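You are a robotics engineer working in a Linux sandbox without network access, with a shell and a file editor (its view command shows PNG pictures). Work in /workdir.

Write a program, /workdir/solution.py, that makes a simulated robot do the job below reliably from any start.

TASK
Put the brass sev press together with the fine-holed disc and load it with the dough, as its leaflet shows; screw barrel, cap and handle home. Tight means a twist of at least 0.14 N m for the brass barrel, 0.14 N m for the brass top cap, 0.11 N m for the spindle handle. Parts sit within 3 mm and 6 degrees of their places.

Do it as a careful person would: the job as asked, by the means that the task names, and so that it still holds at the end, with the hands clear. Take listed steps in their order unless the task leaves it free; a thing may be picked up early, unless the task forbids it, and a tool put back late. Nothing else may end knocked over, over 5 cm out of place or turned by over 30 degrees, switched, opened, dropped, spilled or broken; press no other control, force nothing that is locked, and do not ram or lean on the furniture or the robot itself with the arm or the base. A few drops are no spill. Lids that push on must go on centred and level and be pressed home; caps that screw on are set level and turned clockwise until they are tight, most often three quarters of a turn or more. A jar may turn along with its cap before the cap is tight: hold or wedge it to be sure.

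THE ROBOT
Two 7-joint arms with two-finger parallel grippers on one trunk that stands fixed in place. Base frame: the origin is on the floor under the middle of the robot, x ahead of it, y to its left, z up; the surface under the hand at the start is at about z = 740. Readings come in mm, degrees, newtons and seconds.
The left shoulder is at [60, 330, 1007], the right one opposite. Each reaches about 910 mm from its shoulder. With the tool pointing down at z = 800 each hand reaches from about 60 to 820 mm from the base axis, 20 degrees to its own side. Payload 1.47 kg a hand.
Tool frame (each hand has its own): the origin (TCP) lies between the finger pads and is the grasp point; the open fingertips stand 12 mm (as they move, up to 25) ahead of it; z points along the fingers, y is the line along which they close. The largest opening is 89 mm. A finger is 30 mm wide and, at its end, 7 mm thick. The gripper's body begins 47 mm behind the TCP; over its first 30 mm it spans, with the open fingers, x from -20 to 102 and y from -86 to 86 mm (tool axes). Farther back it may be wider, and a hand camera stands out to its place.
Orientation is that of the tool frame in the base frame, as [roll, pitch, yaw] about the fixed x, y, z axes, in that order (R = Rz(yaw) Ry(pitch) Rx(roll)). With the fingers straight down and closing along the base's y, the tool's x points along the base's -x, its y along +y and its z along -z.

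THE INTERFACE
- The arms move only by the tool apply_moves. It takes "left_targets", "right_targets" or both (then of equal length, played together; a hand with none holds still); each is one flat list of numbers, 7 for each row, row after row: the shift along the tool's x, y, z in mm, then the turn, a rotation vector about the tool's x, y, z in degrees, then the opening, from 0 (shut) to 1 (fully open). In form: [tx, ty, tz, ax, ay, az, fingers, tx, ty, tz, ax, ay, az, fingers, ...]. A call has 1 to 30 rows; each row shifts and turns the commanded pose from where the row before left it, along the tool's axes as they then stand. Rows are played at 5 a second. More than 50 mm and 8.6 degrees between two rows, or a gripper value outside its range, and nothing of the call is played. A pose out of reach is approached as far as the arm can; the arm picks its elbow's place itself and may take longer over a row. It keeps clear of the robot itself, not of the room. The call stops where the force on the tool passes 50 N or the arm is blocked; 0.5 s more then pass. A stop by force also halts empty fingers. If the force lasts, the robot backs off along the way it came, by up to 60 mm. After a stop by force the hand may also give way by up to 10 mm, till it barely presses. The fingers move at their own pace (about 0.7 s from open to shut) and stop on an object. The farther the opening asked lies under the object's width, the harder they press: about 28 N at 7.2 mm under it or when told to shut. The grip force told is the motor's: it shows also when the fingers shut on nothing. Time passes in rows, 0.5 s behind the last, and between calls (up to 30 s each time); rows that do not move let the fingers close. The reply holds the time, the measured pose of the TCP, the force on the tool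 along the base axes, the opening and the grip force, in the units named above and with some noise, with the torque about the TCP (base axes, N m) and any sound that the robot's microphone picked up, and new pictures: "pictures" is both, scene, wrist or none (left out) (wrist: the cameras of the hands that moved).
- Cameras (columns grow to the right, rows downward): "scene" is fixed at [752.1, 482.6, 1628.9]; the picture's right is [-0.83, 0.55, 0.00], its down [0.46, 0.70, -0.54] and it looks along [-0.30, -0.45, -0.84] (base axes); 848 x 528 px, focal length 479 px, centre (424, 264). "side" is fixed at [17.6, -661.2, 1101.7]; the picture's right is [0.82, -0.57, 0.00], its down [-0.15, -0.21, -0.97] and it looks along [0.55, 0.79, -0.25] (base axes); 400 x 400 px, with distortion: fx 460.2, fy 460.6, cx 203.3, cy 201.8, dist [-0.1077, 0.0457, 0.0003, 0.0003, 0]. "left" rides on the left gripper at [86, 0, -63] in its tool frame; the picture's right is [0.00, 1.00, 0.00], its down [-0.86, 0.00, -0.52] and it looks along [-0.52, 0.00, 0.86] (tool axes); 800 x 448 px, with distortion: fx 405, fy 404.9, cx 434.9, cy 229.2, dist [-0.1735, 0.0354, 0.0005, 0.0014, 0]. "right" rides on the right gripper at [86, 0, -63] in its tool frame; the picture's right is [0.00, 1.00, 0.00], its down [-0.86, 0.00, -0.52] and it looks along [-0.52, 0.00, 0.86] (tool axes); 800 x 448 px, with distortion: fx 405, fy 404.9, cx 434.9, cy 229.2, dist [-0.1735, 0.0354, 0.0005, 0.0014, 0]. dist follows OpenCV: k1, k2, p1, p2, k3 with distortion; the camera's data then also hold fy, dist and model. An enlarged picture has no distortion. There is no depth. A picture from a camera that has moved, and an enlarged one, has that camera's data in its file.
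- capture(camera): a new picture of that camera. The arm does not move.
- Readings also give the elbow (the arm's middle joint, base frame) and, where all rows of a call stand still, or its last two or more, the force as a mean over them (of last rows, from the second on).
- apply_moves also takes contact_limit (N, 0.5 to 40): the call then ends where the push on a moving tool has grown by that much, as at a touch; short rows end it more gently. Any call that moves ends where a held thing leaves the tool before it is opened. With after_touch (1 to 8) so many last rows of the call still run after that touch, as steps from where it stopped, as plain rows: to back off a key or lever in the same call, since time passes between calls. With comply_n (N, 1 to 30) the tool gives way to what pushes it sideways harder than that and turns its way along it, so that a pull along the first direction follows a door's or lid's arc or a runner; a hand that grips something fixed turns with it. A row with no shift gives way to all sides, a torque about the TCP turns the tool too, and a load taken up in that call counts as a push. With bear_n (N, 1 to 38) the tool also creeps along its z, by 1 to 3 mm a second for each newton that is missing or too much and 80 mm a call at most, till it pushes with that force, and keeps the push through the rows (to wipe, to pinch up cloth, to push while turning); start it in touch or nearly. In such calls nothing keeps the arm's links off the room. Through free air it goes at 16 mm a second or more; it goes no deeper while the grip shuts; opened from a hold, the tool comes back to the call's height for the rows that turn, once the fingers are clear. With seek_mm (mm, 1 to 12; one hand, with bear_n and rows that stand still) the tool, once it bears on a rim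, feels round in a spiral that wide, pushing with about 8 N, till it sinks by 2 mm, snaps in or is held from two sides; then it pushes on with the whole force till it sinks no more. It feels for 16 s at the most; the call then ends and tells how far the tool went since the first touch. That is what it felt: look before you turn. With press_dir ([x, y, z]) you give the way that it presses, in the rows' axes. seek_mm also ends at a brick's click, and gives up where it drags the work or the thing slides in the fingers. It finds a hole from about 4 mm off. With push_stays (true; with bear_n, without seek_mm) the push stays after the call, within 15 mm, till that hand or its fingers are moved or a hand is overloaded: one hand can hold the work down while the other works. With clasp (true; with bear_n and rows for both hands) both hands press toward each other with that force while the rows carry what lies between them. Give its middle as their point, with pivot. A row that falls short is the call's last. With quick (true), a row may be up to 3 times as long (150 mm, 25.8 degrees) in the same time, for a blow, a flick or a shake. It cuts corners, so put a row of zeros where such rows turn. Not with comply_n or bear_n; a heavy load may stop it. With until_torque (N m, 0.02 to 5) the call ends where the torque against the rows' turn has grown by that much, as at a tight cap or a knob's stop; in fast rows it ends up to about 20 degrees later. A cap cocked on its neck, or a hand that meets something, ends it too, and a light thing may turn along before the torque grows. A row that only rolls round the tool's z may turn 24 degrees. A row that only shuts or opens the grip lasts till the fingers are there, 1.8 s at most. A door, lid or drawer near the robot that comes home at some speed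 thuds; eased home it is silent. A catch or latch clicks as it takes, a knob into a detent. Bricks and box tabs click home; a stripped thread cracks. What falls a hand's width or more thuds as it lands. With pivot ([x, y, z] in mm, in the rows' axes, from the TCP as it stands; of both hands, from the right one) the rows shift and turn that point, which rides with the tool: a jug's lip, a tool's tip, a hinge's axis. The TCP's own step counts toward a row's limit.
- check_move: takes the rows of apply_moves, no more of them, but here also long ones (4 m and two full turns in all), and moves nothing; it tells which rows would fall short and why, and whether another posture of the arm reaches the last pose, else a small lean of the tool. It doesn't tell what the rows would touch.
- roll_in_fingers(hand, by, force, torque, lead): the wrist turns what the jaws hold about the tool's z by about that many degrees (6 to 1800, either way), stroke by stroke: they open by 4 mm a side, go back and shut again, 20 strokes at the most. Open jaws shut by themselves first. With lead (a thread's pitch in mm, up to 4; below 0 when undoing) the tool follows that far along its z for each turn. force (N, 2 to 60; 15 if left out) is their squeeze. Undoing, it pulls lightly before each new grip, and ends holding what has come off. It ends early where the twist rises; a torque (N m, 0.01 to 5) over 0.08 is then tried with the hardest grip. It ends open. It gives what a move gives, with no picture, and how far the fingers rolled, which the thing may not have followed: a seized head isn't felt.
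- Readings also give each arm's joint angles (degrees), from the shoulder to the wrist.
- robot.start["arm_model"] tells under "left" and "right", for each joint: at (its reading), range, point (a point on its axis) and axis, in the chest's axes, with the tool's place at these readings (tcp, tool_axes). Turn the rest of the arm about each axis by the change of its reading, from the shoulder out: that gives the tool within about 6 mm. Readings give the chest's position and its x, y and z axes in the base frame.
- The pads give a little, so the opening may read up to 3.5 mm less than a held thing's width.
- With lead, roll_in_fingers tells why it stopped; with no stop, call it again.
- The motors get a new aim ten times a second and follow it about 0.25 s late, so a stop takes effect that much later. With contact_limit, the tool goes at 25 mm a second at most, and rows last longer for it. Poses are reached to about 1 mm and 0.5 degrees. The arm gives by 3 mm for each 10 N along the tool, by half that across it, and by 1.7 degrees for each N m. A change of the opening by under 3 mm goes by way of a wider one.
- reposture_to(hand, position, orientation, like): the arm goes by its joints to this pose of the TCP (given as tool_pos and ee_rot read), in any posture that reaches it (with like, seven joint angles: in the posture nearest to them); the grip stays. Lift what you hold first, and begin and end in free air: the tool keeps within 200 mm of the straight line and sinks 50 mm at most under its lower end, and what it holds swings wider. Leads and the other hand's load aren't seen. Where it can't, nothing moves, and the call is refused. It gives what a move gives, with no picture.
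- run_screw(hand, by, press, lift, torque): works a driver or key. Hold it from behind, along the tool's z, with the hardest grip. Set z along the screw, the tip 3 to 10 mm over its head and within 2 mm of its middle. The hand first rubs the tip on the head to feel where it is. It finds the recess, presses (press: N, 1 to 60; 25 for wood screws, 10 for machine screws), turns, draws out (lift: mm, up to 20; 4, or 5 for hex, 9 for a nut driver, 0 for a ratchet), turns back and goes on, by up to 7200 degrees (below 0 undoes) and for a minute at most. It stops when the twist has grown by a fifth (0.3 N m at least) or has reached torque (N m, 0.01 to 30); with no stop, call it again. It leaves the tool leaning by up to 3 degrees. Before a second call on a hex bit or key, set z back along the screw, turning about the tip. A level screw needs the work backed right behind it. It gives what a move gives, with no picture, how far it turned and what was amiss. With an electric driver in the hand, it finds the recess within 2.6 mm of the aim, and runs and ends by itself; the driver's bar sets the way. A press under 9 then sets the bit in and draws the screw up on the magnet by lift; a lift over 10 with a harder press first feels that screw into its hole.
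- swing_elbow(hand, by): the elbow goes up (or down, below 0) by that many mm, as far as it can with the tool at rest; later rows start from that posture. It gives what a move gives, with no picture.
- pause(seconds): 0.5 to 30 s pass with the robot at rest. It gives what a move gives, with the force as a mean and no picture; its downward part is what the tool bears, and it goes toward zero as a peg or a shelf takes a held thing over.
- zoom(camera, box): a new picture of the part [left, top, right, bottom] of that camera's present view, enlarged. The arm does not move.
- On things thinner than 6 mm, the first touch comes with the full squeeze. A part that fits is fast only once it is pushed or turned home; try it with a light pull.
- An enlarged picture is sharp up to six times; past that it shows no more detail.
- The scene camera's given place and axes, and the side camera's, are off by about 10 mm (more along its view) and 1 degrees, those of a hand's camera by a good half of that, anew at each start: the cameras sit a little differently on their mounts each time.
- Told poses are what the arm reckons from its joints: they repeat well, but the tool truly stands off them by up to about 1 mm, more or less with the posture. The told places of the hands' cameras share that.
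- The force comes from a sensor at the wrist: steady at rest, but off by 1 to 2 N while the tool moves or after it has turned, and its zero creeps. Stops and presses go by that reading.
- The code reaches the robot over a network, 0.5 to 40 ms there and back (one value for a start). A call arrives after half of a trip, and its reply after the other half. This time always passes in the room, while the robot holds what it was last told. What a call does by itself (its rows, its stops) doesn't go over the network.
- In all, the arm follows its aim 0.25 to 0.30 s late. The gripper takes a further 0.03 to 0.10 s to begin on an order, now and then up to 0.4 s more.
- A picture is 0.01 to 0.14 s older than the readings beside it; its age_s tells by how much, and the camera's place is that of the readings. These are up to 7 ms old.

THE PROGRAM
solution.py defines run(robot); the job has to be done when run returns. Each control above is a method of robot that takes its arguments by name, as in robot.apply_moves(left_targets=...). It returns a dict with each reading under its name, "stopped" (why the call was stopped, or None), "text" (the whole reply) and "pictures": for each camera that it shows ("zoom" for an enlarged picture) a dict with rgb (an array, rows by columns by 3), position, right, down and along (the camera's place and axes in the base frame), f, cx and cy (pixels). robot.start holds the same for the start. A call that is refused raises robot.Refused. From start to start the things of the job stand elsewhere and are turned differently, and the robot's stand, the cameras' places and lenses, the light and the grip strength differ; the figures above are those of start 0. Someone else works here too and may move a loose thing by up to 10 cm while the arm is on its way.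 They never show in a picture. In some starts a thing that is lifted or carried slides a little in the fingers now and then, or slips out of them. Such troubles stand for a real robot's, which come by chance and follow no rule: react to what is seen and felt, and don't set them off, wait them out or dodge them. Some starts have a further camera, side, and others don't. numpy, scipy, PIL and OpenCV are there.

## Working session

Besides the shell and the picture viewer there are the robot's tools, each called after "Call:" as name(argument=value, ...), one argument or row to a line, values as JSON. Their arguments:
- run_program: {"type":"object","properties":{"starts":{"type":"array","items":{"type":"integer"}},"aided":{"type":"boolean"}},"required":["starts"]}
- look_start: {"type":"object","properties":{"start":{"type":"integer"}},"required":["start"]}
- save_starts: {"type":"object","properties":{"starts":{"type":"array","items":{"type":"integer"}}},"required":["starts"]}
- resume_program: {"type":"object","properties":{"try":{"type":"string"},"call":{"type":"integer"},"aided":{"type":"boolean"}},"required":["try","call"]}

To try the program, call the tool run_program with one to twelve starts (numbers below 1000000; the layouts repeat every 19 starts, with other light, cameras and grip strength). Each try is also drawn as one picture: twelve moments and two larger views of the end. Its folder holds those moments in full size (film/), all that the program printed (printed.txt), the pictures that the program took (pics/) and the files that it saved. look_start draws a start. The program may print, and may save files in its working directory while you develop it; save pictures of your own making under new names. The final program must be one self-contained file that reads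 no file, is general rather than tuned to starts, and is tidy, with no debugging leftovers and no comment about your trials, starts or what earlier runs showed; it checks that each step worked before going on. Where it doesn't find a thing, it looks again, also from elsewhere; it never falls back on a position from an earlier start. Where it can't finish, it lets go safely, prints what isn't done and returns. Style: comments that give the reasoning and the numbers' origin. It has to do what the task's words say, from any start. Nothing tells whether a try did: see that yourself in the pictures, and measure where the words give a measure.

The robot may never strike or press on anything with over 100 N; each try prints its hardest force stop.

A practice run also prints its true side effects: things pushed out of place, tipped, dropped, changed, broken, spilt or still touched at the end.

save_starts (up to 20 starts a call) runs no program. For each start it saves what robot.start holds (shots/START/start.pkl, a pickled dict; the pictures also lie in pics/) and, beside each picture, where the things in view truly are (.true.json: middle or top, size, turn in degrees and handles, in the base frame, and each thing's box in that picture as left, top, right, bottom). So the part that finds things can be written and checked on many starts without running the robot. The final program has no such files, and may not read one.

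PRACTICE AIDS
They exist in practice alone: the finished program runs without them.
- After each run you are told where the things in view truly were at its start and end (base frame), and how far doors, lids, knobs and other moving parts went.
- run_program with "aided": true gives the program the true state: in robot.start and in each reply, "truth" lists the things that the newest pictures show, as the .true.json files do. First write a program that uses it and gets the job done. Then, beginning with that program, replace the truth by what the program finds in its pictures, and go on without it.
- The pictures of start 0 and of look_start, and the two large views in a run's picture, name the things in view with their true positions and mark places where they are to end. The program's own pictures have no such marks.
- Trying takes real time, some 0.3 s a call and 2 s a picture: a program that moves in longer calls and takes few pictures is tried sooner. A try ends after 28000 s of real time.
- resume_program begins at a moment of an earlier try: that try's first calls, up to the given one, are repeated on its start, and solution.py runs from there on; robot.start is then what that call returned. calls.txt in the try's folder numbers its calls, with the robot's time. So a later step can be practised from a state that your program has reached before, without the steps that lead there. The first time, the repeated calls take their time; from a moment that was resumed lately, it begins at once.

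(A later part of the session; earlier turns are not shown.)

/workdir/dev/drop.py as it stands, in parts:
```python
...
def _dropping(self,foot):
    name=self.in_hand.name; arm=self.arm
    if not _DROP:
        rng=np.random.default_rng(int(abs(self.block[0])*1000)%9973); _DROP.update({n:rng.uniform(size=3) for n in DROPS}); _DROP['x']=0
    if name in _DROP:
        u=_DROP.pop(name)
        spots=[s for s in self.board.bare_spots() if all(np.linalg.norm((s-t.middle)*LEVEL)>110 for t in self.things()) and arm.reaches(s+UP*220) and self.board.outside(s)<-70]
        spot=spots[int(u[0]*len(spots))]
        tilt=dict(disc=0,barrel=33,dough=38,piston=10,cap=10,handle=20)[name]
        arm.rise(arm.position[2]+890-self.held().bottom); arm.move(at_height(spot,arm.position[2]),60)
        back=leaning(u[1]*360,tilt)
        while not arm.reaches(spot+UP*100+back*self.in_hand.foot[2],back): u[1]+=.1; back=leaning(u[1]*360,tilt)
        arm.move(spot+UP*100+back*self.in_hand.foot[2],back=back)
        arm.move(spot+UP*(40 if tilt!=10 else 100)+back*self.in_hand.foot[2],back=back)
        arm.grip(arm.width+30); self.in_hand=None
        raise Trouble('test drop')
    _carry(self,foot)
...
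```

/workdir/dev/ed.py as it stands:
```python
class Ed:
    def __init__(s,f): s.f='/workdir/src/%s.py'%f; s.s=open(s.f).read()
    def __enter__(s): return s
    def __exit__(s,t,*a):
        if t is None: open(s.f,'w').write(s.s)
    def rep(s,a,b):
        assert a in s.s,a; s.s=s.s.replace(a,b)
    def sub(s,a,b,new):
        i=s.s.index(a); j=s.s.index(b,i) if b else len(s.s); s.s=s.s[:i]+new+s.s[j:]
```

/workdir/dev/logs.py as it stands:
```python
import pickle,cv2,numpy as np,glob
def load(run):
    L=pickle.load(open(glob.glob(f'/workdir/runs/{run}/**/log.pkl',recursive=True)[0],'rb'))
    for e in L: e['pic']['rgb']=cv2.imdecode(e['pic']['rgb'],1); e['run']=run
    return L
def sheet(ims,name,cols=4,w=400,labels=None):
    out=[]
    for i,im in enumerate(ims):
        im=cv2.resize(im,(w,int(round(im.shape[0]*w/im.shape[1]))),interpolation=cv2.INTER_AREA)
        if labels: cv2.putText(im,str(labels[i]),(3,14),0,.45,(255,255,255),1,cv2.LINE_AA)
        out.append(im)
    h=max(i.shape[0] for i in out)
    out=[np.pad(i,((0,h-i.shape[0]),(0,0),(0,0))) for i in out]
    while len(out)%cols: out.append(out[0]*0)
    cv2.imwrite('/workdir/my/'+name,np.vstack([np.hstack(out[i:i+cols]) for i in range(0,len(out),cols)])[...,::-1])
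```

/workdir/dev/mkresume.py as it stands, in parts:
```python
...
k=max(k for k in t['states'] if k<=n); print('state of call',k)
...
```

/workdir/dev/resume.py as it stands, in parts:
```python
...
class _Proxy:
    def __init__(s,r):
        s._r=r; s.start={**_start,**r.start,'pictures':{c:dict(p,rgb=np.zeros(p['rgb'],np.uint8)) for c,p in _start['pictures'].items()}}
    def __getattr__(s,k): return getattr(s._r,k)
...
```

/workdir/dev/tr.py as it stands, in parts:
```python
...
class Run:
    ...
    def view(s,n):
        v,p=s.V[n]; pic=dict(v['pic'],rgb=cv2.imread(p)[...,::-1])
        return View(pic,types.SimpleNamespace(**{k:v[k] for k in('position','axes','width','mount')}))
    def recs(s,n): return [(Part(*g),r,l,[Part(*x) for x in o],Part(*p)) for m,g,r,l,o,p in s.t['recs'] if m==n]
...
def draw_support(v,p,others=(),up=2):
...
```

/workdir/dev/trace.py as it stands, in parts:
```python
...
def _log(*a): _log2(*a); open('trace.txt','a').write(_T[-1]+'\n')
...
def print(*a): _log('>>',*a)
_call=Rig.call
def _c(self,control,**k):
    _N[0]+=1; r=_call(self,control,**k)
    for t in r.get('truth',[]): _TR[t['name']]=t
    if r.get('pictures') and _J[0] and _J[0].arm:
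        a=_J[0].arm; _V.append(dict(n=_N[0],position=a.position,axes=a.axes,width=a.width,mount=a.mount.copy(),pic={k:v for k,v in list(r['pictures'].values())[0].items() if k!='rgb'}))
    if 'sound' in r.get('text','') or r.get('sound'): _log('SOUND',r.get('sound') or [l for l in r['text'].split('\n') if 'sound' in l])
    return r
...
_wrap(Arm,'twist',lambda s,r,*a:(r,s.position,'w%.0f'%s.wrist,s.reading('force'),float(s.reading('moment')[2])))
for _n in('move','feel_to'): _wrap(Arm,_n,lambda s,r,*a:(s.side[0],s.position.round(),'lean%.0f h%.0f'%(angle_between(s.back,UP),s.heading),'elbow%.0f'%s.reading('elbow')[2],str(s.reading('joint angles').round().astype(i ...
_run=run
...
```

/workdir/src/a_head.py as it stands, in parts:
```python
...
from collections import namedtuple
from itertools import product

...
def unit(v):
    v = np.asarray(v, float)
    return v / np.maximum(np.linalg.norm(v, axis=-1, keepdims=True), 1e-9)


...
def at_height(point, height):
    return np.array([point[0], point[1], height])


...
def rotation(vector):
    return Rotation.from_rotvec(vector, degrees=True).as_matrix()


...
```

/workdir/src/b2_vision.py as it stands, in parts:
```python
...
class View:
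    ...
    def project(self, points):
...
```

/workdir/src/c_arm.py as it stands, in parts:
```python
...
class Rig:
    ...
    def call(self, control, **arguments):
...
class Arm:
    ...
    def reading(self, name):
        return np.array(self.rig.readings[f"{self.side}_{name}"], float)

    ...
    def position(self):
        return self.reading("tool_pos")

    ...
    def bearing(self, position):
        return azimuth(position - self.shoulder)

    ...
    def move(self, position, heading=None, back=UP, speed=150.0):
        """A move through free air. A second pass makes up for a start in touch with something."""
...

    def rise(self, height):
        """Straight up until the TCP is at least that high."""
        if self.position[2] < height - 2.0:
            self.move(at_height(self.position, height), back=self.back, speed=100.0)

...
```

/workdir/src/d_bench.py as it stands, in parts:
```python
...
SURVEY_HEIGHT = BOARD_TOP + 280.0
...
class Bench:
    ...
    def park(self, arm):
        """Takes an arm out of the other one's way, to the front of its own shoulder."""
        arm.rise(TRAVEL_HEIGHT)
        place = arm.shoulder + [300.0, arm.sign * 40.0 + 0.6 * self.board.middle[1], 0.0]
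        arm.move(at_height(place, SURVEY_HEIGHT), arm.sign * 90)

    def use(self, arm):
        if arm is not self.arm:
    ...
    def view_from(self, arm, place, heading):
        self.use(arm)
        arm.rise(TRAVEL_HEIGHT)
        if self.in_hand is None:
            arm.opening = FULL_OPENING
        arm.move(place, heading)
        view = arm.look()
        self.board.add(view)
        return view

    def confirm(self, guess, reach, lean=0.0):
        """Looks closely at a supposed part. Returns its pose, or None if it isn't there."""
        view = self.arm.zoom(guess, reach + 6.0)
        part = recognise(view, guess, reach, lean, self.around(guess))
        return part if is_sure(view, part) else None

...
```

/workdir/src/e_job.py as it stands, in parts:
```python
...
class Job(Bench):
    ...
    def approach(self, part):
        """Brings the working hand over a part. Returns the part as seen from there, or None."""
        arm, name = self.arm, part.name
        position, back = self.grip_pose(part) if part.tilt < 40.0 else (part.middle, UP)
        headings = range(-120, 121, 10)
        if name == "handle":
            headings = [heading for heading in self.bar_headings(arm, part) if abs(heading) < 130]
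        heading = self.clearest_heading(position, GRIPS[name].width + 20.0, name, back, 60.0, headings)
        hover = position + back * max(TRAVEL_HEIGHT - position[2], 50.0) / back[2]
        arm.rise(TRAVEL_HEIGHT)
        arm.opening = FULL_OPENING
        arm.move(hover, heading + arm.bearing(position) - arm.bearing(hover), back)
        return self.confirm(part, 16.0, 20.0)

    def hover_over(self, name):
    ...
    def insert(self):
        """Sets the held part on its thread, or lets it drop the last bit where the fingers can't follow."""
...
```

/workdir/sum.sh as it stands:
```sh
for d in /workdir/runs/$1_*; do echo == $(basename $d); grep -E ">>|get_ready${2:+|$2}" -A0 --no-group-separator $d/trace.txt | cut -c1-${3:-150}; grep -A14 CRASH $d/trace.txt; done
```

```bash
cd /workdir && grep ' rec dough' runs/024*/trace.txt | awk '$6>"s0.5"' | cut -c1-100 | head -9; cd dev; cat > fk.py <<'E'
from tr import *
s=pickle.load(open('../shots/0/start.pkl','rb')); m=s['arm_model']['right']
def fk(q):
    R=np.eye(3); t=np.zeros(3)
    for a,p,ax in zip(np.array(q)-m['at'],np.array(m['point']),np.array(m['axis'])):
        r=rotation(unit(ax)*a); t=t+R@(p-r@p); R=R@r
    return R@m['tcp']+t,R@np.array(m['tool_axes']).T
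for q in ([101,28,-76,93,27,81,101],[142,43,-149,137,21,82,68],[80,25,-48,94,19,66,-71],[70,-10,-50,130,-8,60,22]):
    p,R=fk(q)
    def res(x):
        a,B=fk(np.insert(x,2,0)); return np.r_[a-p,(B-R).ravel()*200]
    x=np.insert(least_squares(res,[q[0]+q[2],0,q[3],0,q[5],q[6]]).x,2,0)
    D=np.array([fk(np.array(q)*(1-u)+x*u)[0]-p for u in np.linspace(0,1,11)]); print(x.round(),D.min(0).round(),D.max(0).round())
E
python fk.py; python -c "
from tr import *
r=Run('024_start8'); I=[]
for n in (216,227,262):
  v=r.view(n); g,re,l,o,p=r.recs(n)[0] if r.recs(n) else [None]*5; I.append(draw_support(v,p,o) if p else v.rgb)
sheet(I,'s.png',3,400)"
```

```text
224 320s   rec dough[361.5,48.8,745.1] t1 s0.90 e[-3.8,2.0,-4.9]
248 359s   rec dough[362.5,48.5,745.9] t1 s0.92 e[-3.1,1.7,-4.1]
260 377s   rec dough[365.4,47.5,751.7] t1 s0.82 e[-0.4,1.0,1.7]
270 390s   rec dough[364.8,45.7,749.8] t1 s0.81 e[-1.3,-0.7,-0.2]
284 409s   rec dough[365.1,46.8,750.6] t1 s0.80 e[-0.8,0.3,0.6]
294 423s   rec dough[365.7,48.1,752.5] t1 s0.82 e[-0.2,1.5,2.5]
304 436s   rec dough[364.9,45.7,749.6] t1 s0.80 e[-1.1,-0.8,-0.4]
317 450s   rec dough[351.3,11.0,769.3] t85 s0.58 e[-3.9,-8.1,-7.9]
328 471s   rec dough[363.4,47.6,747.1] t1 s0.91 e[-2.4,0.9,-2.9]
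[ 41.  11.   0.  94.  -0.  76. 120.] [  0. -11. -48.] [3. 0. 0.]
[  5. -35.   0. 138.   0.  77.  90.] [ -47.  -31. -178.] [ 0. 25.  0.]
[ 41.  18.   0.  95.  -1.  64. -58.] [ -1.  -4. -19.] [0. 0. 0.]
[ 18.  -6.   0. 130.   1.  60.  15.] [-0. -0. -0.] [1. 0. 8.]Traceback (most recent call last):
  File "<string>", line 5, in <module>
    v=r.view(n); g,re,l,o,p=r.recs(n)[0] if r.recs(n) else [None]*5; I.append(draw_support(v,p,o) if p else v.rgb)
                                                                              ~~~~~~~~~~~~^^^^^^^
  File "/workdir/dev/tr.py", line 33, in draw_support
    c=(U.min(0)+U.max(0))/2; h=np.ptp(U,axis=0).max()*.56
       ~~~~~^^^
    return umr_minimum(a, axis, None, out, keepdims, initial, where)
ValueError: zero-size array to reduction operation minimum which has no identity
```

View /workdir/my/s.png

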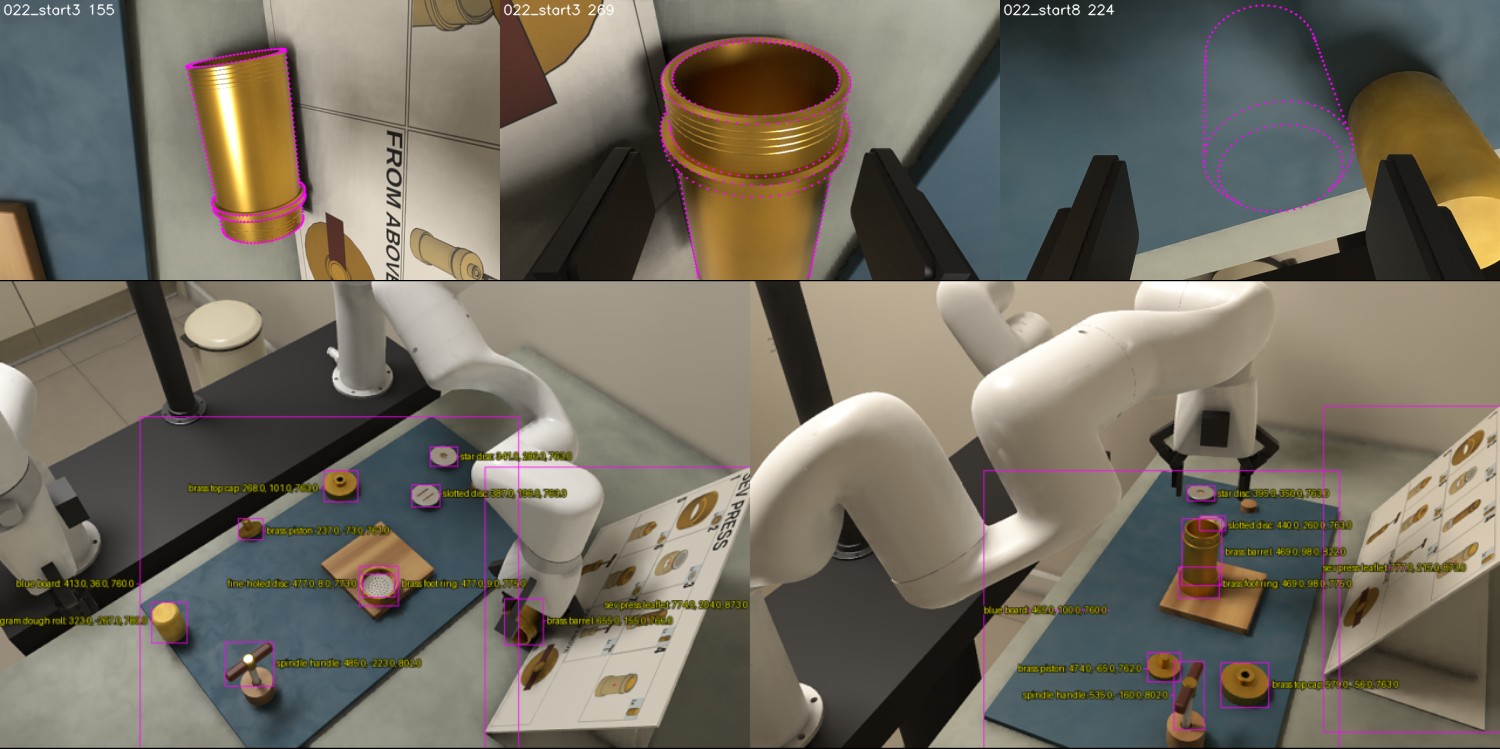

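```bash
cd /workdir/dev && python -c "
from tr import *
r=Run('024_start8'); v=r.view(227); g=r.recs(227)[0][0]; print('dough pixel in the zoom',v.project(g.middle),v.rgb.shape)"
sed -i "s/s.start={\*\*_start,\*\*r.start,/s.start={**_start,/" mkresume.py
python - <<'E'
from ed import *
with Ed('c_arm') as e:
    e.rep('''    def rise(self, height):''','''    def unwind(self):
        """Turns joints 1 and 3 back; with the upper arm upright they wind up against each other, move by move."""
        joints = self.reading("joint angles")
        if abs(joints[2]) > 30.0:
            lean = joints[1] * np.cos(np.radians(joints[2]))
            like = [self.bearing(self.position), lean, 0.0, joints[3], 0.0, joints[5], self.wrist_sign * self.heading]
            # If it is refused, the present posture will do for now.
            with suppress(Trouble):
                self.rig.call("reposture_to", hand=self.side, position=self.position.tolist(),
                              orientation=self.reading("ee_rot").tolist(), like=np.array(like).tolist())

    def rise(self, height):''')
with Ed('a_head') as e:
    e.rep("from itertools","from contextlib import suppress\nfrom itertools")
with Ed('d_bench') as e:
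    e.rep("""        arm.move(at_height(place, SURVEY_HEIGHT), arm.sign * 90)
""","""        arm.move(at_height(place, SURVEY_HEIGHT), arm.sign * 90)
        arm.unwind()
""")
    e.rep("""        arm.move(place, heading)
""","""        arm.move(place, heading)
        arm.unwind()
""")
with Ed('e_job') as e:
    e.rep("""        arm.move(hover, heading + arm.bearing(position) - arm.bearing(hover), back)
        return self.confirm(part, 16.0, 20.0)""","""        arm.move(hover, heading + arm.bearing(position) - arm.bearing(hover), back)
        arm.unwind()
        return self.confirm(part, 16.0, 20.0)""")
s=open('trace.py').read()
s=s.replace("    _N[0]+=1; r=_call(self,control,**k)\n","""    _N[0]+=1
    try: r=_call(self,control,**k)
    except Trouble as t: _log('>> REFUSED',str(t)[:150]); raise
    if control=='reposture_to': _log('reposture',r[k['hand']+'_joint angles'],np.array(r[k['hand']+'_tool_pos'])-k['position'],r['stopped'])
""")
s=s.replace("for _n in('move','feel_to')","for _n in('move',)")
open('trace.py','w').write(s)
s=open('drop.py').read()
s=s.replace("tilt=dict(disc=0,barrel=33,dough=38,","tilt=dict(disc=0,barrel=45,dough=55,")
open('drop.py','w').write(s)
E
cd ..; python dev/mkresume.py 022_start8 214; echo "DROPS=('dough','handle','piston','cap')" > dev/d.py; sh build.sh dev/drop.py dev/d.py dev/trace.py dev/resume.py
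```

```text
dough pixel in the zoom [-591.02  554.22] (448, 800, 3)
state of call 214
1742 solution.py
```

Call:
resume_program(
  try="022_start8",
  call=214,
  aided=true,
)

```text
start 8: the program ran to its end; ended at 708 s after 214 calls; force stops 0; side effects: none; picture: runs/025_start8/film.png
truly, at the start (base frame, mm): brass foot ring middle [472.0, 95.0, 775.0], turned 142.0 degrees; fine-holed disc middle [485.0, 350.0, 763.0], turned -90.0 degrees; gram dough roll middle [348.0, -153.0, 780.0], turned -141.0 degrees; brass piston middle [474.0, -65.0, 762.0], turned 125.0 degrees; brass barrel middle [605.0, 228.0, 797.0], turned 99.0 degrees; brass top cap middle [579.0, -56.0, 763.0], turned -19.0 degrees; spindle handle middle [535.0, -160.0, 802.0], turned -90.0 degrees; slotted disc middle [440.0, 260.0, 763.0], turned -90.0 degrees; blue board middle [465.0, 100.0, 760.0], turned -90.0 degrees; star disc middle [395.0, 350.0, 763.0], turned -90.0 degrees; saffron napkin middle [533.0, -412.0, 760.0], its own corners [[623.0, -338.0, 741.0], [514.0, -367.0, 741.0], [464.0, -400.0, 741.0], [583.0, -479.0, 744.0]], 23% lying open; sev press leaflet middle [777.0, 215.0, 873.0], turned -93.0 degrees
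truly, at the end (base frame, mm): brass foot ring middle [469.0, 98.0, 775.0], turned 145.0 degrees; gram dough roll middle [332.0, 110.0, 770.0], turned 147.0 degrees; brass piston middle [474.0, -65.0, 762.0], turned 125.0 degrees; brass barrel middle [469.0, 98.0, 822.0], turned 79.0 degrees; brass top cap middle [579.0, -56.0, 763.0], turned -19.0 degrees; spindle handle middle [535.0, -160.0, 802.0], turned -90.0 degrees; star disc middle [395.0, 350.0, 763.0], turned -90.0 degrees; slotted disc middle [440.0, 260.0, 763.0], turned -90.0 degrees; saffron napkin middle [533.0, -412.0, 760.0], its own corners [[623.0, -338.0, 741.0], [514.0, -367.0, 741.0], [464.0, -400.0, 741.0], [583.0, -479.0, 744.0]], 23% lying open
```

```bash
cd /workdir; sh sum.sh 025 'pick_fallen|put_down|search_for|reposture' | head -50
```

```text
== 025_start8
215 308s -- search_for dough
226 330s >> Trouble with the dough: the dough is no longer between the fingers.
233 340s -- search_for dough
239 357s reposture (50.50 -5.30 0.20 130.10 -0.10 55.30 -59.80) [0.1,-0.1,-0.7] None
252 376s >> Trouble with the dough: test drop.
257 383s -- search_for dough
268 416s -- search_for dough
278 435s -- search_for dough
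287 450s -- search_for dough
298 468s >> Trouble with the dough: the dough isn't found again where it was seen.
302 472s -- search_for dough
311 496s -- search_for dough
321 511s -- search_for dough
331 529s -- search_for dough
341 546s >> Trouble with the dough: the dough isn't found again where it was seen.
345 550s -- search_for dough
355 572s -- search_for dough
365 587s -- search_for dough
376 606s -- search_for dough
387 624s >> Trouble with the dough: the dough isn't found again where it was seen.
391 628s -- search_for dough
401 653s -- pick_fallen dough[355.3,81.3,770.8] t89 s0.67 e[0.4,0.6,1.3]
409 676s -- put_down
415 689s >> Trouble with the dough: the right hand fell short of [354. 171. 818.].
415 689s -- put_down
419 692s >> Setting it down here instead: the right hand fell short of [354. 171. 818.].
423 696s >> Stopped: the dough could not be put in.
428 708s reposture (-15.00 -36.60 14.70 137.70 8.50 78.10 81.10) [0.3,-0.2,0.0] None
428 708s >> Not done: dough, piston, cap, handle.
428 708s >> cpu 201
```

```bash
cd /workdir && ls && ls runs | tail -20 && cat build.sh && wc -l src/*.py && cat sum.sh
```

```text
build.sh
dev
mont.py
my
pics
pr.sh
runs
shots
show_truth.py
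solution.py
src
start0
sum.sh
016_start16
016_start24
016_start28
016_start3
016_start33
016_start36
016_start40
017_start24
018_start24
019_start24
020_start1
020_start2
020_start5
020_start6
021_start2
022_start3
022_start8
023_start8
024_start8
025_start8
cd /workdir; cat src/a_head.py src/b*.py src/c_arm.py src/d_bench.py src/e_job.py "$@" > solution.py; python -c "import solution"; wc -l solution.py
  101 src/a_head.py
  159 src/b1_shapes.py
  198 src/b2_vision.py
  195 src/b3_search.py
  253 src/c_arm.py
  265 src/d_bench.py
  456 src/e_job.py
 1627 total
for d in /workdir/runs/$1_*; do echo == $(basename $d); grep -E ">>|get_ready${2:+|$2}" -A0 --no-group-separator $d/trace.txt | cut -c1-${3:-150}; grep -A14 CRASH $d/trace.txt; done
```

```bash
cd /workdir && cat src/a_head.py src/b1_shapes.py src/b2_vision.py
```

```text
"""Puts the brass sev press together and loads it with the dough.

The leaflet's order is: foot ring, fine-holed disc, barrel, dough, piston, cap,
spindle handle. The press is built where its foot ring stands.

Every part is a turned shape, so it is found by fitting that shape's outline to
the edges in a hand camera's picture. The fits leave as little as half a
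millimetre of room, so each camera is first calibrated on the foot ring, and a
held part and its seat are measured in one picture just before they meet.

The ring stands loose. It is kept from turning along by pressing the press onto
the wooden block while a part is screwed in.
"""

from collections import namedtuple
from contextlib import suppress
from itertools import product

import cv2
import numpy as np
from scipy.optimize import least_squares
from scipy.spatial import KDTree
from scipy.spatial.transform import Rotation

UP = np.array([0.0, 0.0, 1.0])
LEVEL = np.array([1.0, 1.0, 0.0])
FULL_OPENING = 89.0

# The table's height is the stated one; the board on it is 10 mm thick, and the
# wooden block under the foot ring another 14 mm.
TABLE_TOP = 740.0
BOARD_TOP = TABLE_TOP + 10.0
BLOCK_TOP = BOARD_TOP + 14.0


class Trouble(Exception):
    """A step did not go as planned; the message says what was seen or felt."""


def unit(v):
    v = np.asarray(v, float)
    return v / np.maximum(np.linalg.norm(v, axis=-1, keepdims=True), 1e-9)


def wrap(degrees):
    return (degrees + 180.0) % 360.0 - 180.0


def azimuth(v):
    return float(np.degrees(np.arctan2(v[1], v[0])))


def level_direction(degrees):
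    return np.array([np.cos(np.radians(degrees)), np.sin(np.radians(degrees)), 0.0])


def at_height(point, height):
    return np.array([point[0], point[1], height])


def angle_between(a, b):
    return float(np.degrees(np.arccos(np.clip(unit(a) @ unit(b), -1.0, 1.0))))


def rotation(vector):
    return Rotation.from_rotvec(vector, degrees=True).as_matrix()


def swing_vector(a, b):
    """The smallest rotation that takes direction a to direction b."""
    return unit(np.cross(a, b)) * angle_between(a, b)


def swing(a, b):
    return rotation(swing_vector(a, b))


def leaning(toward, degrees):
    """The upward direction, leant by so many degrees toward an azimuth."""
    return UP * np.cos(np.radians(degrees)) + level_direction(toward) * np.sin(np.radians(degrees))


def spiral(count, step):
    """Level offsets that spread evenly outward from zero, like the seeds of a sunflower."""
    return [level_direction(137.5 * index) * step * np.sqrt(index) for index in range(count)]


def tool_axes(camera_azimuth, back=UP):
    """Tool axes (columns) with the fingers pointing against `back`, the camera toward an azimuth."""
    x = level_direction(camera_azimuth)
    return swing(UP, back) @ np.column_stack([x, np.cross(x, UP), -UP])


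def tip_reach(opening):
    """How far the fingertips stand ahead of the TCP.

    The fingers ride on 55 mm parallel links, which gives the stated 12 mm when
    they are open and 25 mm when they are nearly shut.
    """
    return float(np.sqrt(55.0 ** 2 - (opening / 2 - 9.0) ** 2) - 30.0)



# ----------------------------------------------------------------------------
# The parts' shapes
# ----------------------------------------------------------------------------

EDGE_SPACING = 2.5      # mm between the points sampled on an edge


class Lathe:
    """A body of revolution, from its profile of (radius, height) points, outer wall upward.

    `faint` lists the corners that show no clear edge, such as those of a small chamfer.
    """

    CELLS = 10      # cells per mm in the map of the cross-section

    def __init__(self, profile, faint=()):
        self.profile = np.array(profile, float)
        cells = np.round((self.profile + 1.0) * self.CELLS).astype(np.int32)
        cells[self.profile[:, 0] == 0, 0] = 0
        section = cv2.fillPoly(np.zeros(cells.max(0)[::-1] + self.CELLS, np.uint8), [cells], 1)
        # Shaved by 0.3 mm so that a body doesn't hide its own outline.
        self.section = cv2.erode(section, np.ones((7, 7), np.uint8)) > 0
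        self.skin = np.array([
            level_direction(angle) * radius + UP * height
            for index, (radius, height) in enumerate(self.profile) if radius and index not in faint
            for angle in np.linspace(0, 360, int(2 * np.pi * radius / EDGE_SPACING) + 12, endpoint=False)])

    def outline(self, eye):
        """Points and tangents on the circular edges and on the silhouette, as seen from an eye."""
        points, tangents = [self.skin], [unit(np.cross(UP, self.skin))]
        for (radius, low), (_, high) in zip(self.profile, self.profile[1:]):
            if high - low > 4.0 and np.hypot(*eye[:2]) > radius:
                heights = np.arange(low + 1.0, high - 0.9, EDGE_SPACING)
                spread = np.degrees(np.arccos(radius / np.hypot(*eye[:2])))
                for side in (-spread, spread):
                    points.append(level_direction(azimuth(eye) + side) * radius + np.outer(heights, UP))
                    tangents.append(np.tile(UP, (len(heights), 1)))
        return np.vstack(points), np.vstack(tangents)

    def contains(self, points):
        rows, columns = self.section.shape
        column = np.clip((np.hypot(points[..., 0], points[..., 1]) + 1.0) * self.CELLS, 0, columns - 1)
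        row = np.clip((points[..., 2] + 1.0) * self.CELLS, 0, rows - 1)
        return self.section[row.astype(int), column.astype(int)]


class Bar:
    """A square bar with rounded edges that lies along x at some height."""

    def __init__(self, height, length, width, rounding):
        self.middle = UP * height
        self.core = np.array([length, width, width]) / 2 - rounding
        self.rounding = rounding
        ball = np.array([leaning(side, tilt) for tilt in range(9, 180, 18) for side in range(9, 360, 18)])
        self.skin = self.middle + np.sign(ball) * self.core + ball * rounding

    def outline(self, eye):
        """Points and tangents on the silhouette, as seen from an eye."""
        rays = (self.skin - eye) @ swing(UP, self.middle - eye)
        hull = cv2.convexHull(np.float32(rays[:, :2] / rays[:, 2:]), returnPoints=False).ravel()
        loop = self.skin[np.append(hull, hull[0])]
        sides = np.diff(loop, axis=0)
        lengths = np.append(0.0, np.cumsum(np.linalg.norm(sides, axis=1)))
        steps = np.arange(0.0, lengths[-1], EDGE_SPACING / 2)
        side = np.searchsorted(lengths, steps, side="right") - 1
        tangents = unit(sides[side])
        return loop[side] + tangents * (steps - lengths[side])[:, None], tangents

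    def contains(self, points):
        beyond = np.maximum(np.abs(points - self.middle) - self.core, 0.0)
        return np.linalg.norm(beyond, axis=-1) < self.rounding - 0.4


# Sizes in mm, as measured on the parts. Each stands on height 0, the way up that
# the leaflet shows.
SHAPES = {
    "ring": [Lathe([(18, 0), (29.55, 0), (29.55, 22), (26.7, 22), (26.7, 20.8), (25.5, 20.8), (25.5, 8), (18, 8)],
                   faint=[4])],
    "disc": [Lathe([(0, 0), (24.55, 0), (24.55, 1.5), (0, 1.5)])],
    "barrel": [Lathe([(22.3, 0), (25.1, 0), (25.1, 75), (27.75, 75), (27.75, 78.9), (25.1, 78.9),
                      (25.1, 93.8), (22.3, 93.8)], faint=[0, 2])],
    "dough": [Lathe([(0, 0), (16.1, 0), (19.85, 4.3), (19.85, 55.7), (16.1, 60), (0, 60)])],
    "piston": [Lathe([(0, 0), (21.8, 0), (21.8, 6.1), (7.1, 6.1), (7.1, 23.4), (6.1, 24.4), (0, 24.4)])],
    "cap": [Lathe([(25.5, 0), (29.55, 0), (29.55, 16), (11.1, 16), (11.1, 25), (10.05, 26), (6.3, 26),
                   (5.4, 25), (5.4, 12), (25.5, 12)])],
    "handle": [Lathe([(0, 0), (5, 0), (5, 84), (8, 84), (8, 102.2), (6.05, 104.3), (0, 104.3)]),
               Bar(height=95.2, length=69.6, width=12.5, rounding=3.3)],
    "stand": [Lathe([(6.8, 0), (22.1, 0), (22.1, 30), (6.8, 30)], faint=[0])],
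}


class Part:
    """A part at a pose: `foot` is the middle of its underside, the third of its axes points to its top."""

    def __init__(self, name, foot, axes=np.eye(3)):
        self.name = name
        self.foot = np.array(foot, float)
        self.axes = axes
        self.bodies = SHAPES[name]
        self.radius, self.height = self.bodies[0].profile.max(0)
        self.support = 0.0      # the share of its outline that a picture bore out

    @property
    def up(self):
        return self.axes[:, 2]

    @property
    def tilt(self):
        return angle_between(self.up, UP)

    @property
    def middle(self):
        return self.at(self.height / 2)

    @property
    def top(self):
        return self.at(self.height)

    @property
    def bottom(self):
        """The height of its lowest point."""
        return self.skeleton()[:, 2].min()

    def at(self, height):
        return self.foot + self.up * height

    def skeleton(self):
        """Points on all its edges."""
        return np.vstack([body.skin for body in self.bodies]) @ self.axes.T + self.foot

    def rested(self, level):
        """A copy whose lowest point lies at that height."""
        return self.moved(UP * (level - self.bottom))

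    def moved(self, shift, turn=(0, 0, 0)):
        """A copy that is shifted, and turned about its middle by a rotation vector."""
        axes = rotation(turn) @ self.axes
        return Part(self.name, self.middle + shift - axes[:, 2] * self.height / 2, axes)

    def righted(self):
        return self.moved(0, swing_vector(self.up, UP))

    def contains(self, points):
        local = (points - self.foot) @ self.axes
        return np.any([body.contains(local) for body in self.bodies], axis=0)

    def outline(self, view, others=(), stride=1):
        """Points and tangents of the edges that a view should show; with a stride, only some of them."""
        outlines = [body.outline((view.position - self.foot) @ self.axes) for body in self.bodies]
        points, tangents = (np.vstack(items)[::stride] @ self.axes.T for items in zip(*outlines))
        points += self.foot
        seen = view.shows(points)
        points, tangents = points[seen], tangents[seen]
        # Walks along each line of sight in steps finer than the thinnest wall.
        sight = points[:, None] + unit(view.position - points)[:, None] * np.arange(1.0, 130.0, 2.0)[:, None]
        seen = ~np.any([part.contains(sight).any(1) for part in (self, *others)], axis=0)
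        return points[seen], tangents[seen]


# ----------------------------------------------------------------------------
# Seeing
# ----------------------------------------------------------------------------

def sample(image, pixels):
    """An image's values at a two-dimensional array of pixel positions; zero outside it."""
    return cv2.remap(image, pixels.astype(np.float32), None, cv2.INTER_LINEAR)


def gradients(rgb, blur):
    """The colour's slopes along columns and rows, as multiples of the picture's grain."""
    # Shaded brass is as dark as the board, so hue has to count for more than brightness.
    colour = cv2.cvtColor(rgb.astype(np.float32) / 255, cv2.COLOR_RGB2Lab) * np.float32([1.0, 1.0, 1.5])
    colour = cv2.GaussianBlur(colour, (0, 0), blur)
    across, down = (cv2.Sobel(colour, cv2.CV_32F, *order, scale=1 / 8) for order in ((1, 0), (0, 1)))
    grain = np.median(np.sqrt((across ** 2 + down ** 2).sum(2))) + np.float32(0.08)
    return across / grain, down / grain


class View:
    """A picture together with the camera that took it."""

    def __init__(self, picture, arm=None):
        self.rgb = np.ascontiguousarray(picture["rgb"])
        self.focal = np.array([picture["f"], picture.get("fy") or picture["f"]])
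        self.centre = np.array([picture["cx"], picture["cy"]]) - 0.5
        self.distortion = np.array(picture.get("dist", np.zeros(5)), float)
        self.position = np.array(picture["position"], float)
        self.axes = np.column_stack([picture[key] for key in ("right", "down", "along")])
        self.told = self.position, self.axes
        self.tool = arm and (arm.position, arm.axes, arm.width)
        self.slopes = gradients(self.rgb, 1.0)
        self.edge_maps = {}
        if arm:
            self.set_mount(arm.mount)

    def set_mount(self, mount):
        axes = self.tool[1]
        self.position = self.told[0] + axes @ mount[:3]
        self.axes = rotation(axes @ mount[3:]) @ self.told[1]

    def project(self, points):
        local = (points - self.position) @ self.axes
        depth = np.maximum(local[..., 2], 1.0)
        x, y = local[..., 0] / depth, local[..., 1] / depth
        if self.distortion.any():
            k1, k2, p1, p2, k3 = self.distortion
            square = np.minimum(x * x + y * y, 3.0)
            gain = 1 + square * (k1 + square * (k2 + square * k3)) + 2 * (p1 * y + p2 * x)
            x, y = x * gain + p2 * square, y * gain + p1 * square
        return np.stack([x, y], axis=-1) * self.focal + self.centre

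    def scale(self, point):
        """Pixels per mm at a point."""
        return self.focal[0] / np.linalg.norm(point - self.position)

    def shows(self, points):
        """Which points lie inside the picture and not behind the hand's own fingers."""
        pixels = self.project(points)
        seen = np.all((pixels > 4) & (pixels < np.array(self.rgb.shape[1::-1]) - 5), axis=-1)
        if self.tool:
            position, axes, width = self.tool
            eye, local = (self.position - position) @ axes, (points - position) @ axes
            # Slices through the fingers, which taper to their tips: x, and how far short of the tip they end.
            for x, short in ((17.0, 22.0), (12.0, 7.0), (8.0, -1.0), (0.0, -1.0), (-8.0, -1.0), (-17.0, 22.0)):
                share = (eye[0] - x) / np.maximum(eye[0] - local[..., :1], 1e-6)
                crossing = eye + share * (local - eye)
                behind_tip = tip_reach(width) - crossing[..., 2]
                outside = np.abs(crossing[..., 1]) - width / 2
                thickness = np.interp(behind_tip, (17.0, 18.0, 38.0, 42.0), (8.5, 14.0, 15.0, 40.0))
                seen &= ~((share[..., 0] < 1) & (behind_tip > short) & (outside > -1.0) & (outside < thickness))
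        return seen

    def normals(self, points, tangents):
        along = unit(self.project(points + 0.1 * tangents) - self.project(points))
        return along[:, ::-1] * [-1.0, 1.0]

    def edge_map(self, shrink):
        """For each pixel of the shrunk picture, the cosine and sine of twice its edge's angle, faded if weak."""
        if shrink not in self.edge_maps:
            small = cv2.resize(self.rgb, None, fx=1 / shrink, fy=1 / shrink, interpolation=cv2.INTER_AREA)
            across, down = gradients(small, 0.6)
            xx, yy, xy = (across ** 2).sum(2), (down ** 2).sum(2), (across * down).sum(2)
            self.edge_maps[shrink] = np.dstack([xx - yy, 2 * xy]) / (xx + yy + 4.0 ** 2)[..., None]
        return self.edge_maps[shrink]


def grid(reach, step, directions=np.eye(3)[:2]):
    """Shifts that fill a square (or cube) along the given directions."""
    steps = np.arange(-int(reach / step), int(reach / step) + 1) * step
    return np.stack(np.meshgrid(*[steps] * len(directions)), -1).reshape(-1, len(directions)) @ directions


def edge_scores(view, part, shifts, others=(), stride=1):
    """How well the picture's edges run along a part's outline (-1 to 1), for each small shift of the part."""
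    points, tangents = part.outline(view, others, stride)
    if len(points) < 15:
        return np.zeros(len(shifts))
    x, y = view.normals(points, tangents).T
    # About 1.5 pixels a mm: an edge is then felt from a mm or two away.
    shrink = max(1, round(view.scale(part.middle) / 1.5))
    pixels, *moved = np.float32((view.project(points + np.eye(4, 3, -1)[:, None]) + 0.5) / shrink - 0.5)
    pixels = pixels + np.tensordot(np.float32(shifts), moved - pixels, 1)
    edges = sample(view.edge_map(shrink), pixels).reshape(len(shifts), -1)
    return edges @ np.float32(np.column_stack([x * x - y * y, 2 * x * y])).ravel() / len(points)


def slide(view, part, shifts, others=(), stride=1):
    """The part at whichever of the shifts fits the picture best."""
    scores = edge_scores(view, part, shifts, others, stride)
    part = part.moved(shifts[scores.argmax()])
    part.support = scores.max()
    return part


def sight_grid(view, part, reach, depth):
    """Shifts of a part across the line of sight and, more coarsely, along it."""
    along = grid(depth, 2.5, unit([view.position - part.middle]))
    return (grid(reach, 1.0)[:, None] + along).reshape(-1, 3)


class EdgeMatch:
    """The edges that a view shows within some mm of a part's outline."""

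    def __init__(self, view, part, reach, others=()):
        points, tangents = part.outline(view, others)
        self.view = view
        self.scale = view.scale(part.middle)
        self.support = 0.0
        self.local, self.pixels, self.normals = np.zeros((0, 3)), np.zeros((0, 2)), np.zeros((0, 2))
        if len(points) < 15:
            return
        pixels, normals = view.project(points), view.normals(points, tangents)
        shares = np.linspace(-1, 1, 41)
        offsets = shares * max(reach * self.scale, 1.2)
        across, down = (sample(slope, pixels[:, None] + normals[:, None] * offsets[:, None]) for slope in view.slopes)
        x, y = normals.T[:, :, None, None]
        strength = np.linalg.norm(across * x + down * y, axis=2)
        sideways = np.linalg.norm(across * y - down * x, axis=2)
        # An edge is a peak well above the grain that runs the outline's way; near ones are preferred.
        peaks = (strength > 2.0) & (strength > 2.0 * sideways)
        peaks[:, 1:-1] &= (strength[:, 1:-1] >= strength[:, :-2]) & (strength[:, 1:-1] > strength[:, 2:])
        peaks[:, [0, -1]] = False
        best = np.argmax(peaks * strength / (strength + 4.0) * (1 - 0.6 * shares ** 2), axis=1)
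        found = peaks.any(1)
        self.support = float(found.mean())
        self.local = (points[found] - part.foot) @ part.axes
        self.pixels = (pixels + normals * offsets[best, None])[found]
        self.normals = normals[found]

    def misfit(self, part):
        """How far the outline of the part, so placed, lies off each edge, in mm."""
        pixels = self.view.project(self.local @ part.axes.T + part.foot)
        return ((pixels - self.pixels) * self.normals).sum(1) / self.scale


def fit(view, guess, leeway, others=(), reaches=(2.0, 1.2, 0.7, 0.5)):
    """Moves a part onto the edges in a view, which are sought within ever fewer mm.

    `leeway` is how far off the guess may well be: mm along x, y, z, degrees about them.
    """
    def placed(change):
        return guess.moved(*np.split(change * leeway, 2))

    change = np.zeros(6)
    for reach in reaches:
        match = EdgeMatch(view, placed(change), reach, others)
        misfit = match.misfit(placed(change))
        slopes = np.array([match.misfit(placed(change + 0.01 * step)) - misfit for step in np.eye(6)]) / 0.01
        misfit -= change @ slopes
        for _ in range(12):
            # An edge is good to about 0.3 mm; one that lies far off is a stray and barely pulls.
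            pulls = slopes / 0.3 ** 2 / (1 + (3 * (misfit + change @ slopes) / reach) ** 2)
            change = -np.linalg.solve(pulls @ slopes.T + np.eye(6), pulls @ misfit)
    part = placed(change)
    part.support = EdgeMatch(view, part, reaches[-1], others).support
    return part


def fit_mount(matches, ring):
    """How a hand's camera truly sits, from the ring's edges as seen from several poses.

    Returns the mount, the ring (whose height is taken as known) and the worst view's misfit in mm.
    """
    def misfits(change):
        for match in matches:
            match.view.set_mount(change[:6] * leeway)
        return [match.misfit(ring.moved([*change[6:], 0.0])) for match in matches]

    # The stated error of a hand camera's mount. All edges of a view share the arm's
    # own error, so together they count for no more than a few measurements.
    leeway = np.repeat([6.0, 0.6], 3)
    change = least_squares(lambda change: np.append(np.concatenate(misfits(change)) / 1.2, change[:6]),
                           np.zeros(8), method="lm").x
    worst = max(np.median(np.abs(misfit)) for misfit in misfits(change))
    return change[:6] * leeway, ring.moved([*change[6:], 0.0]), worst
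```

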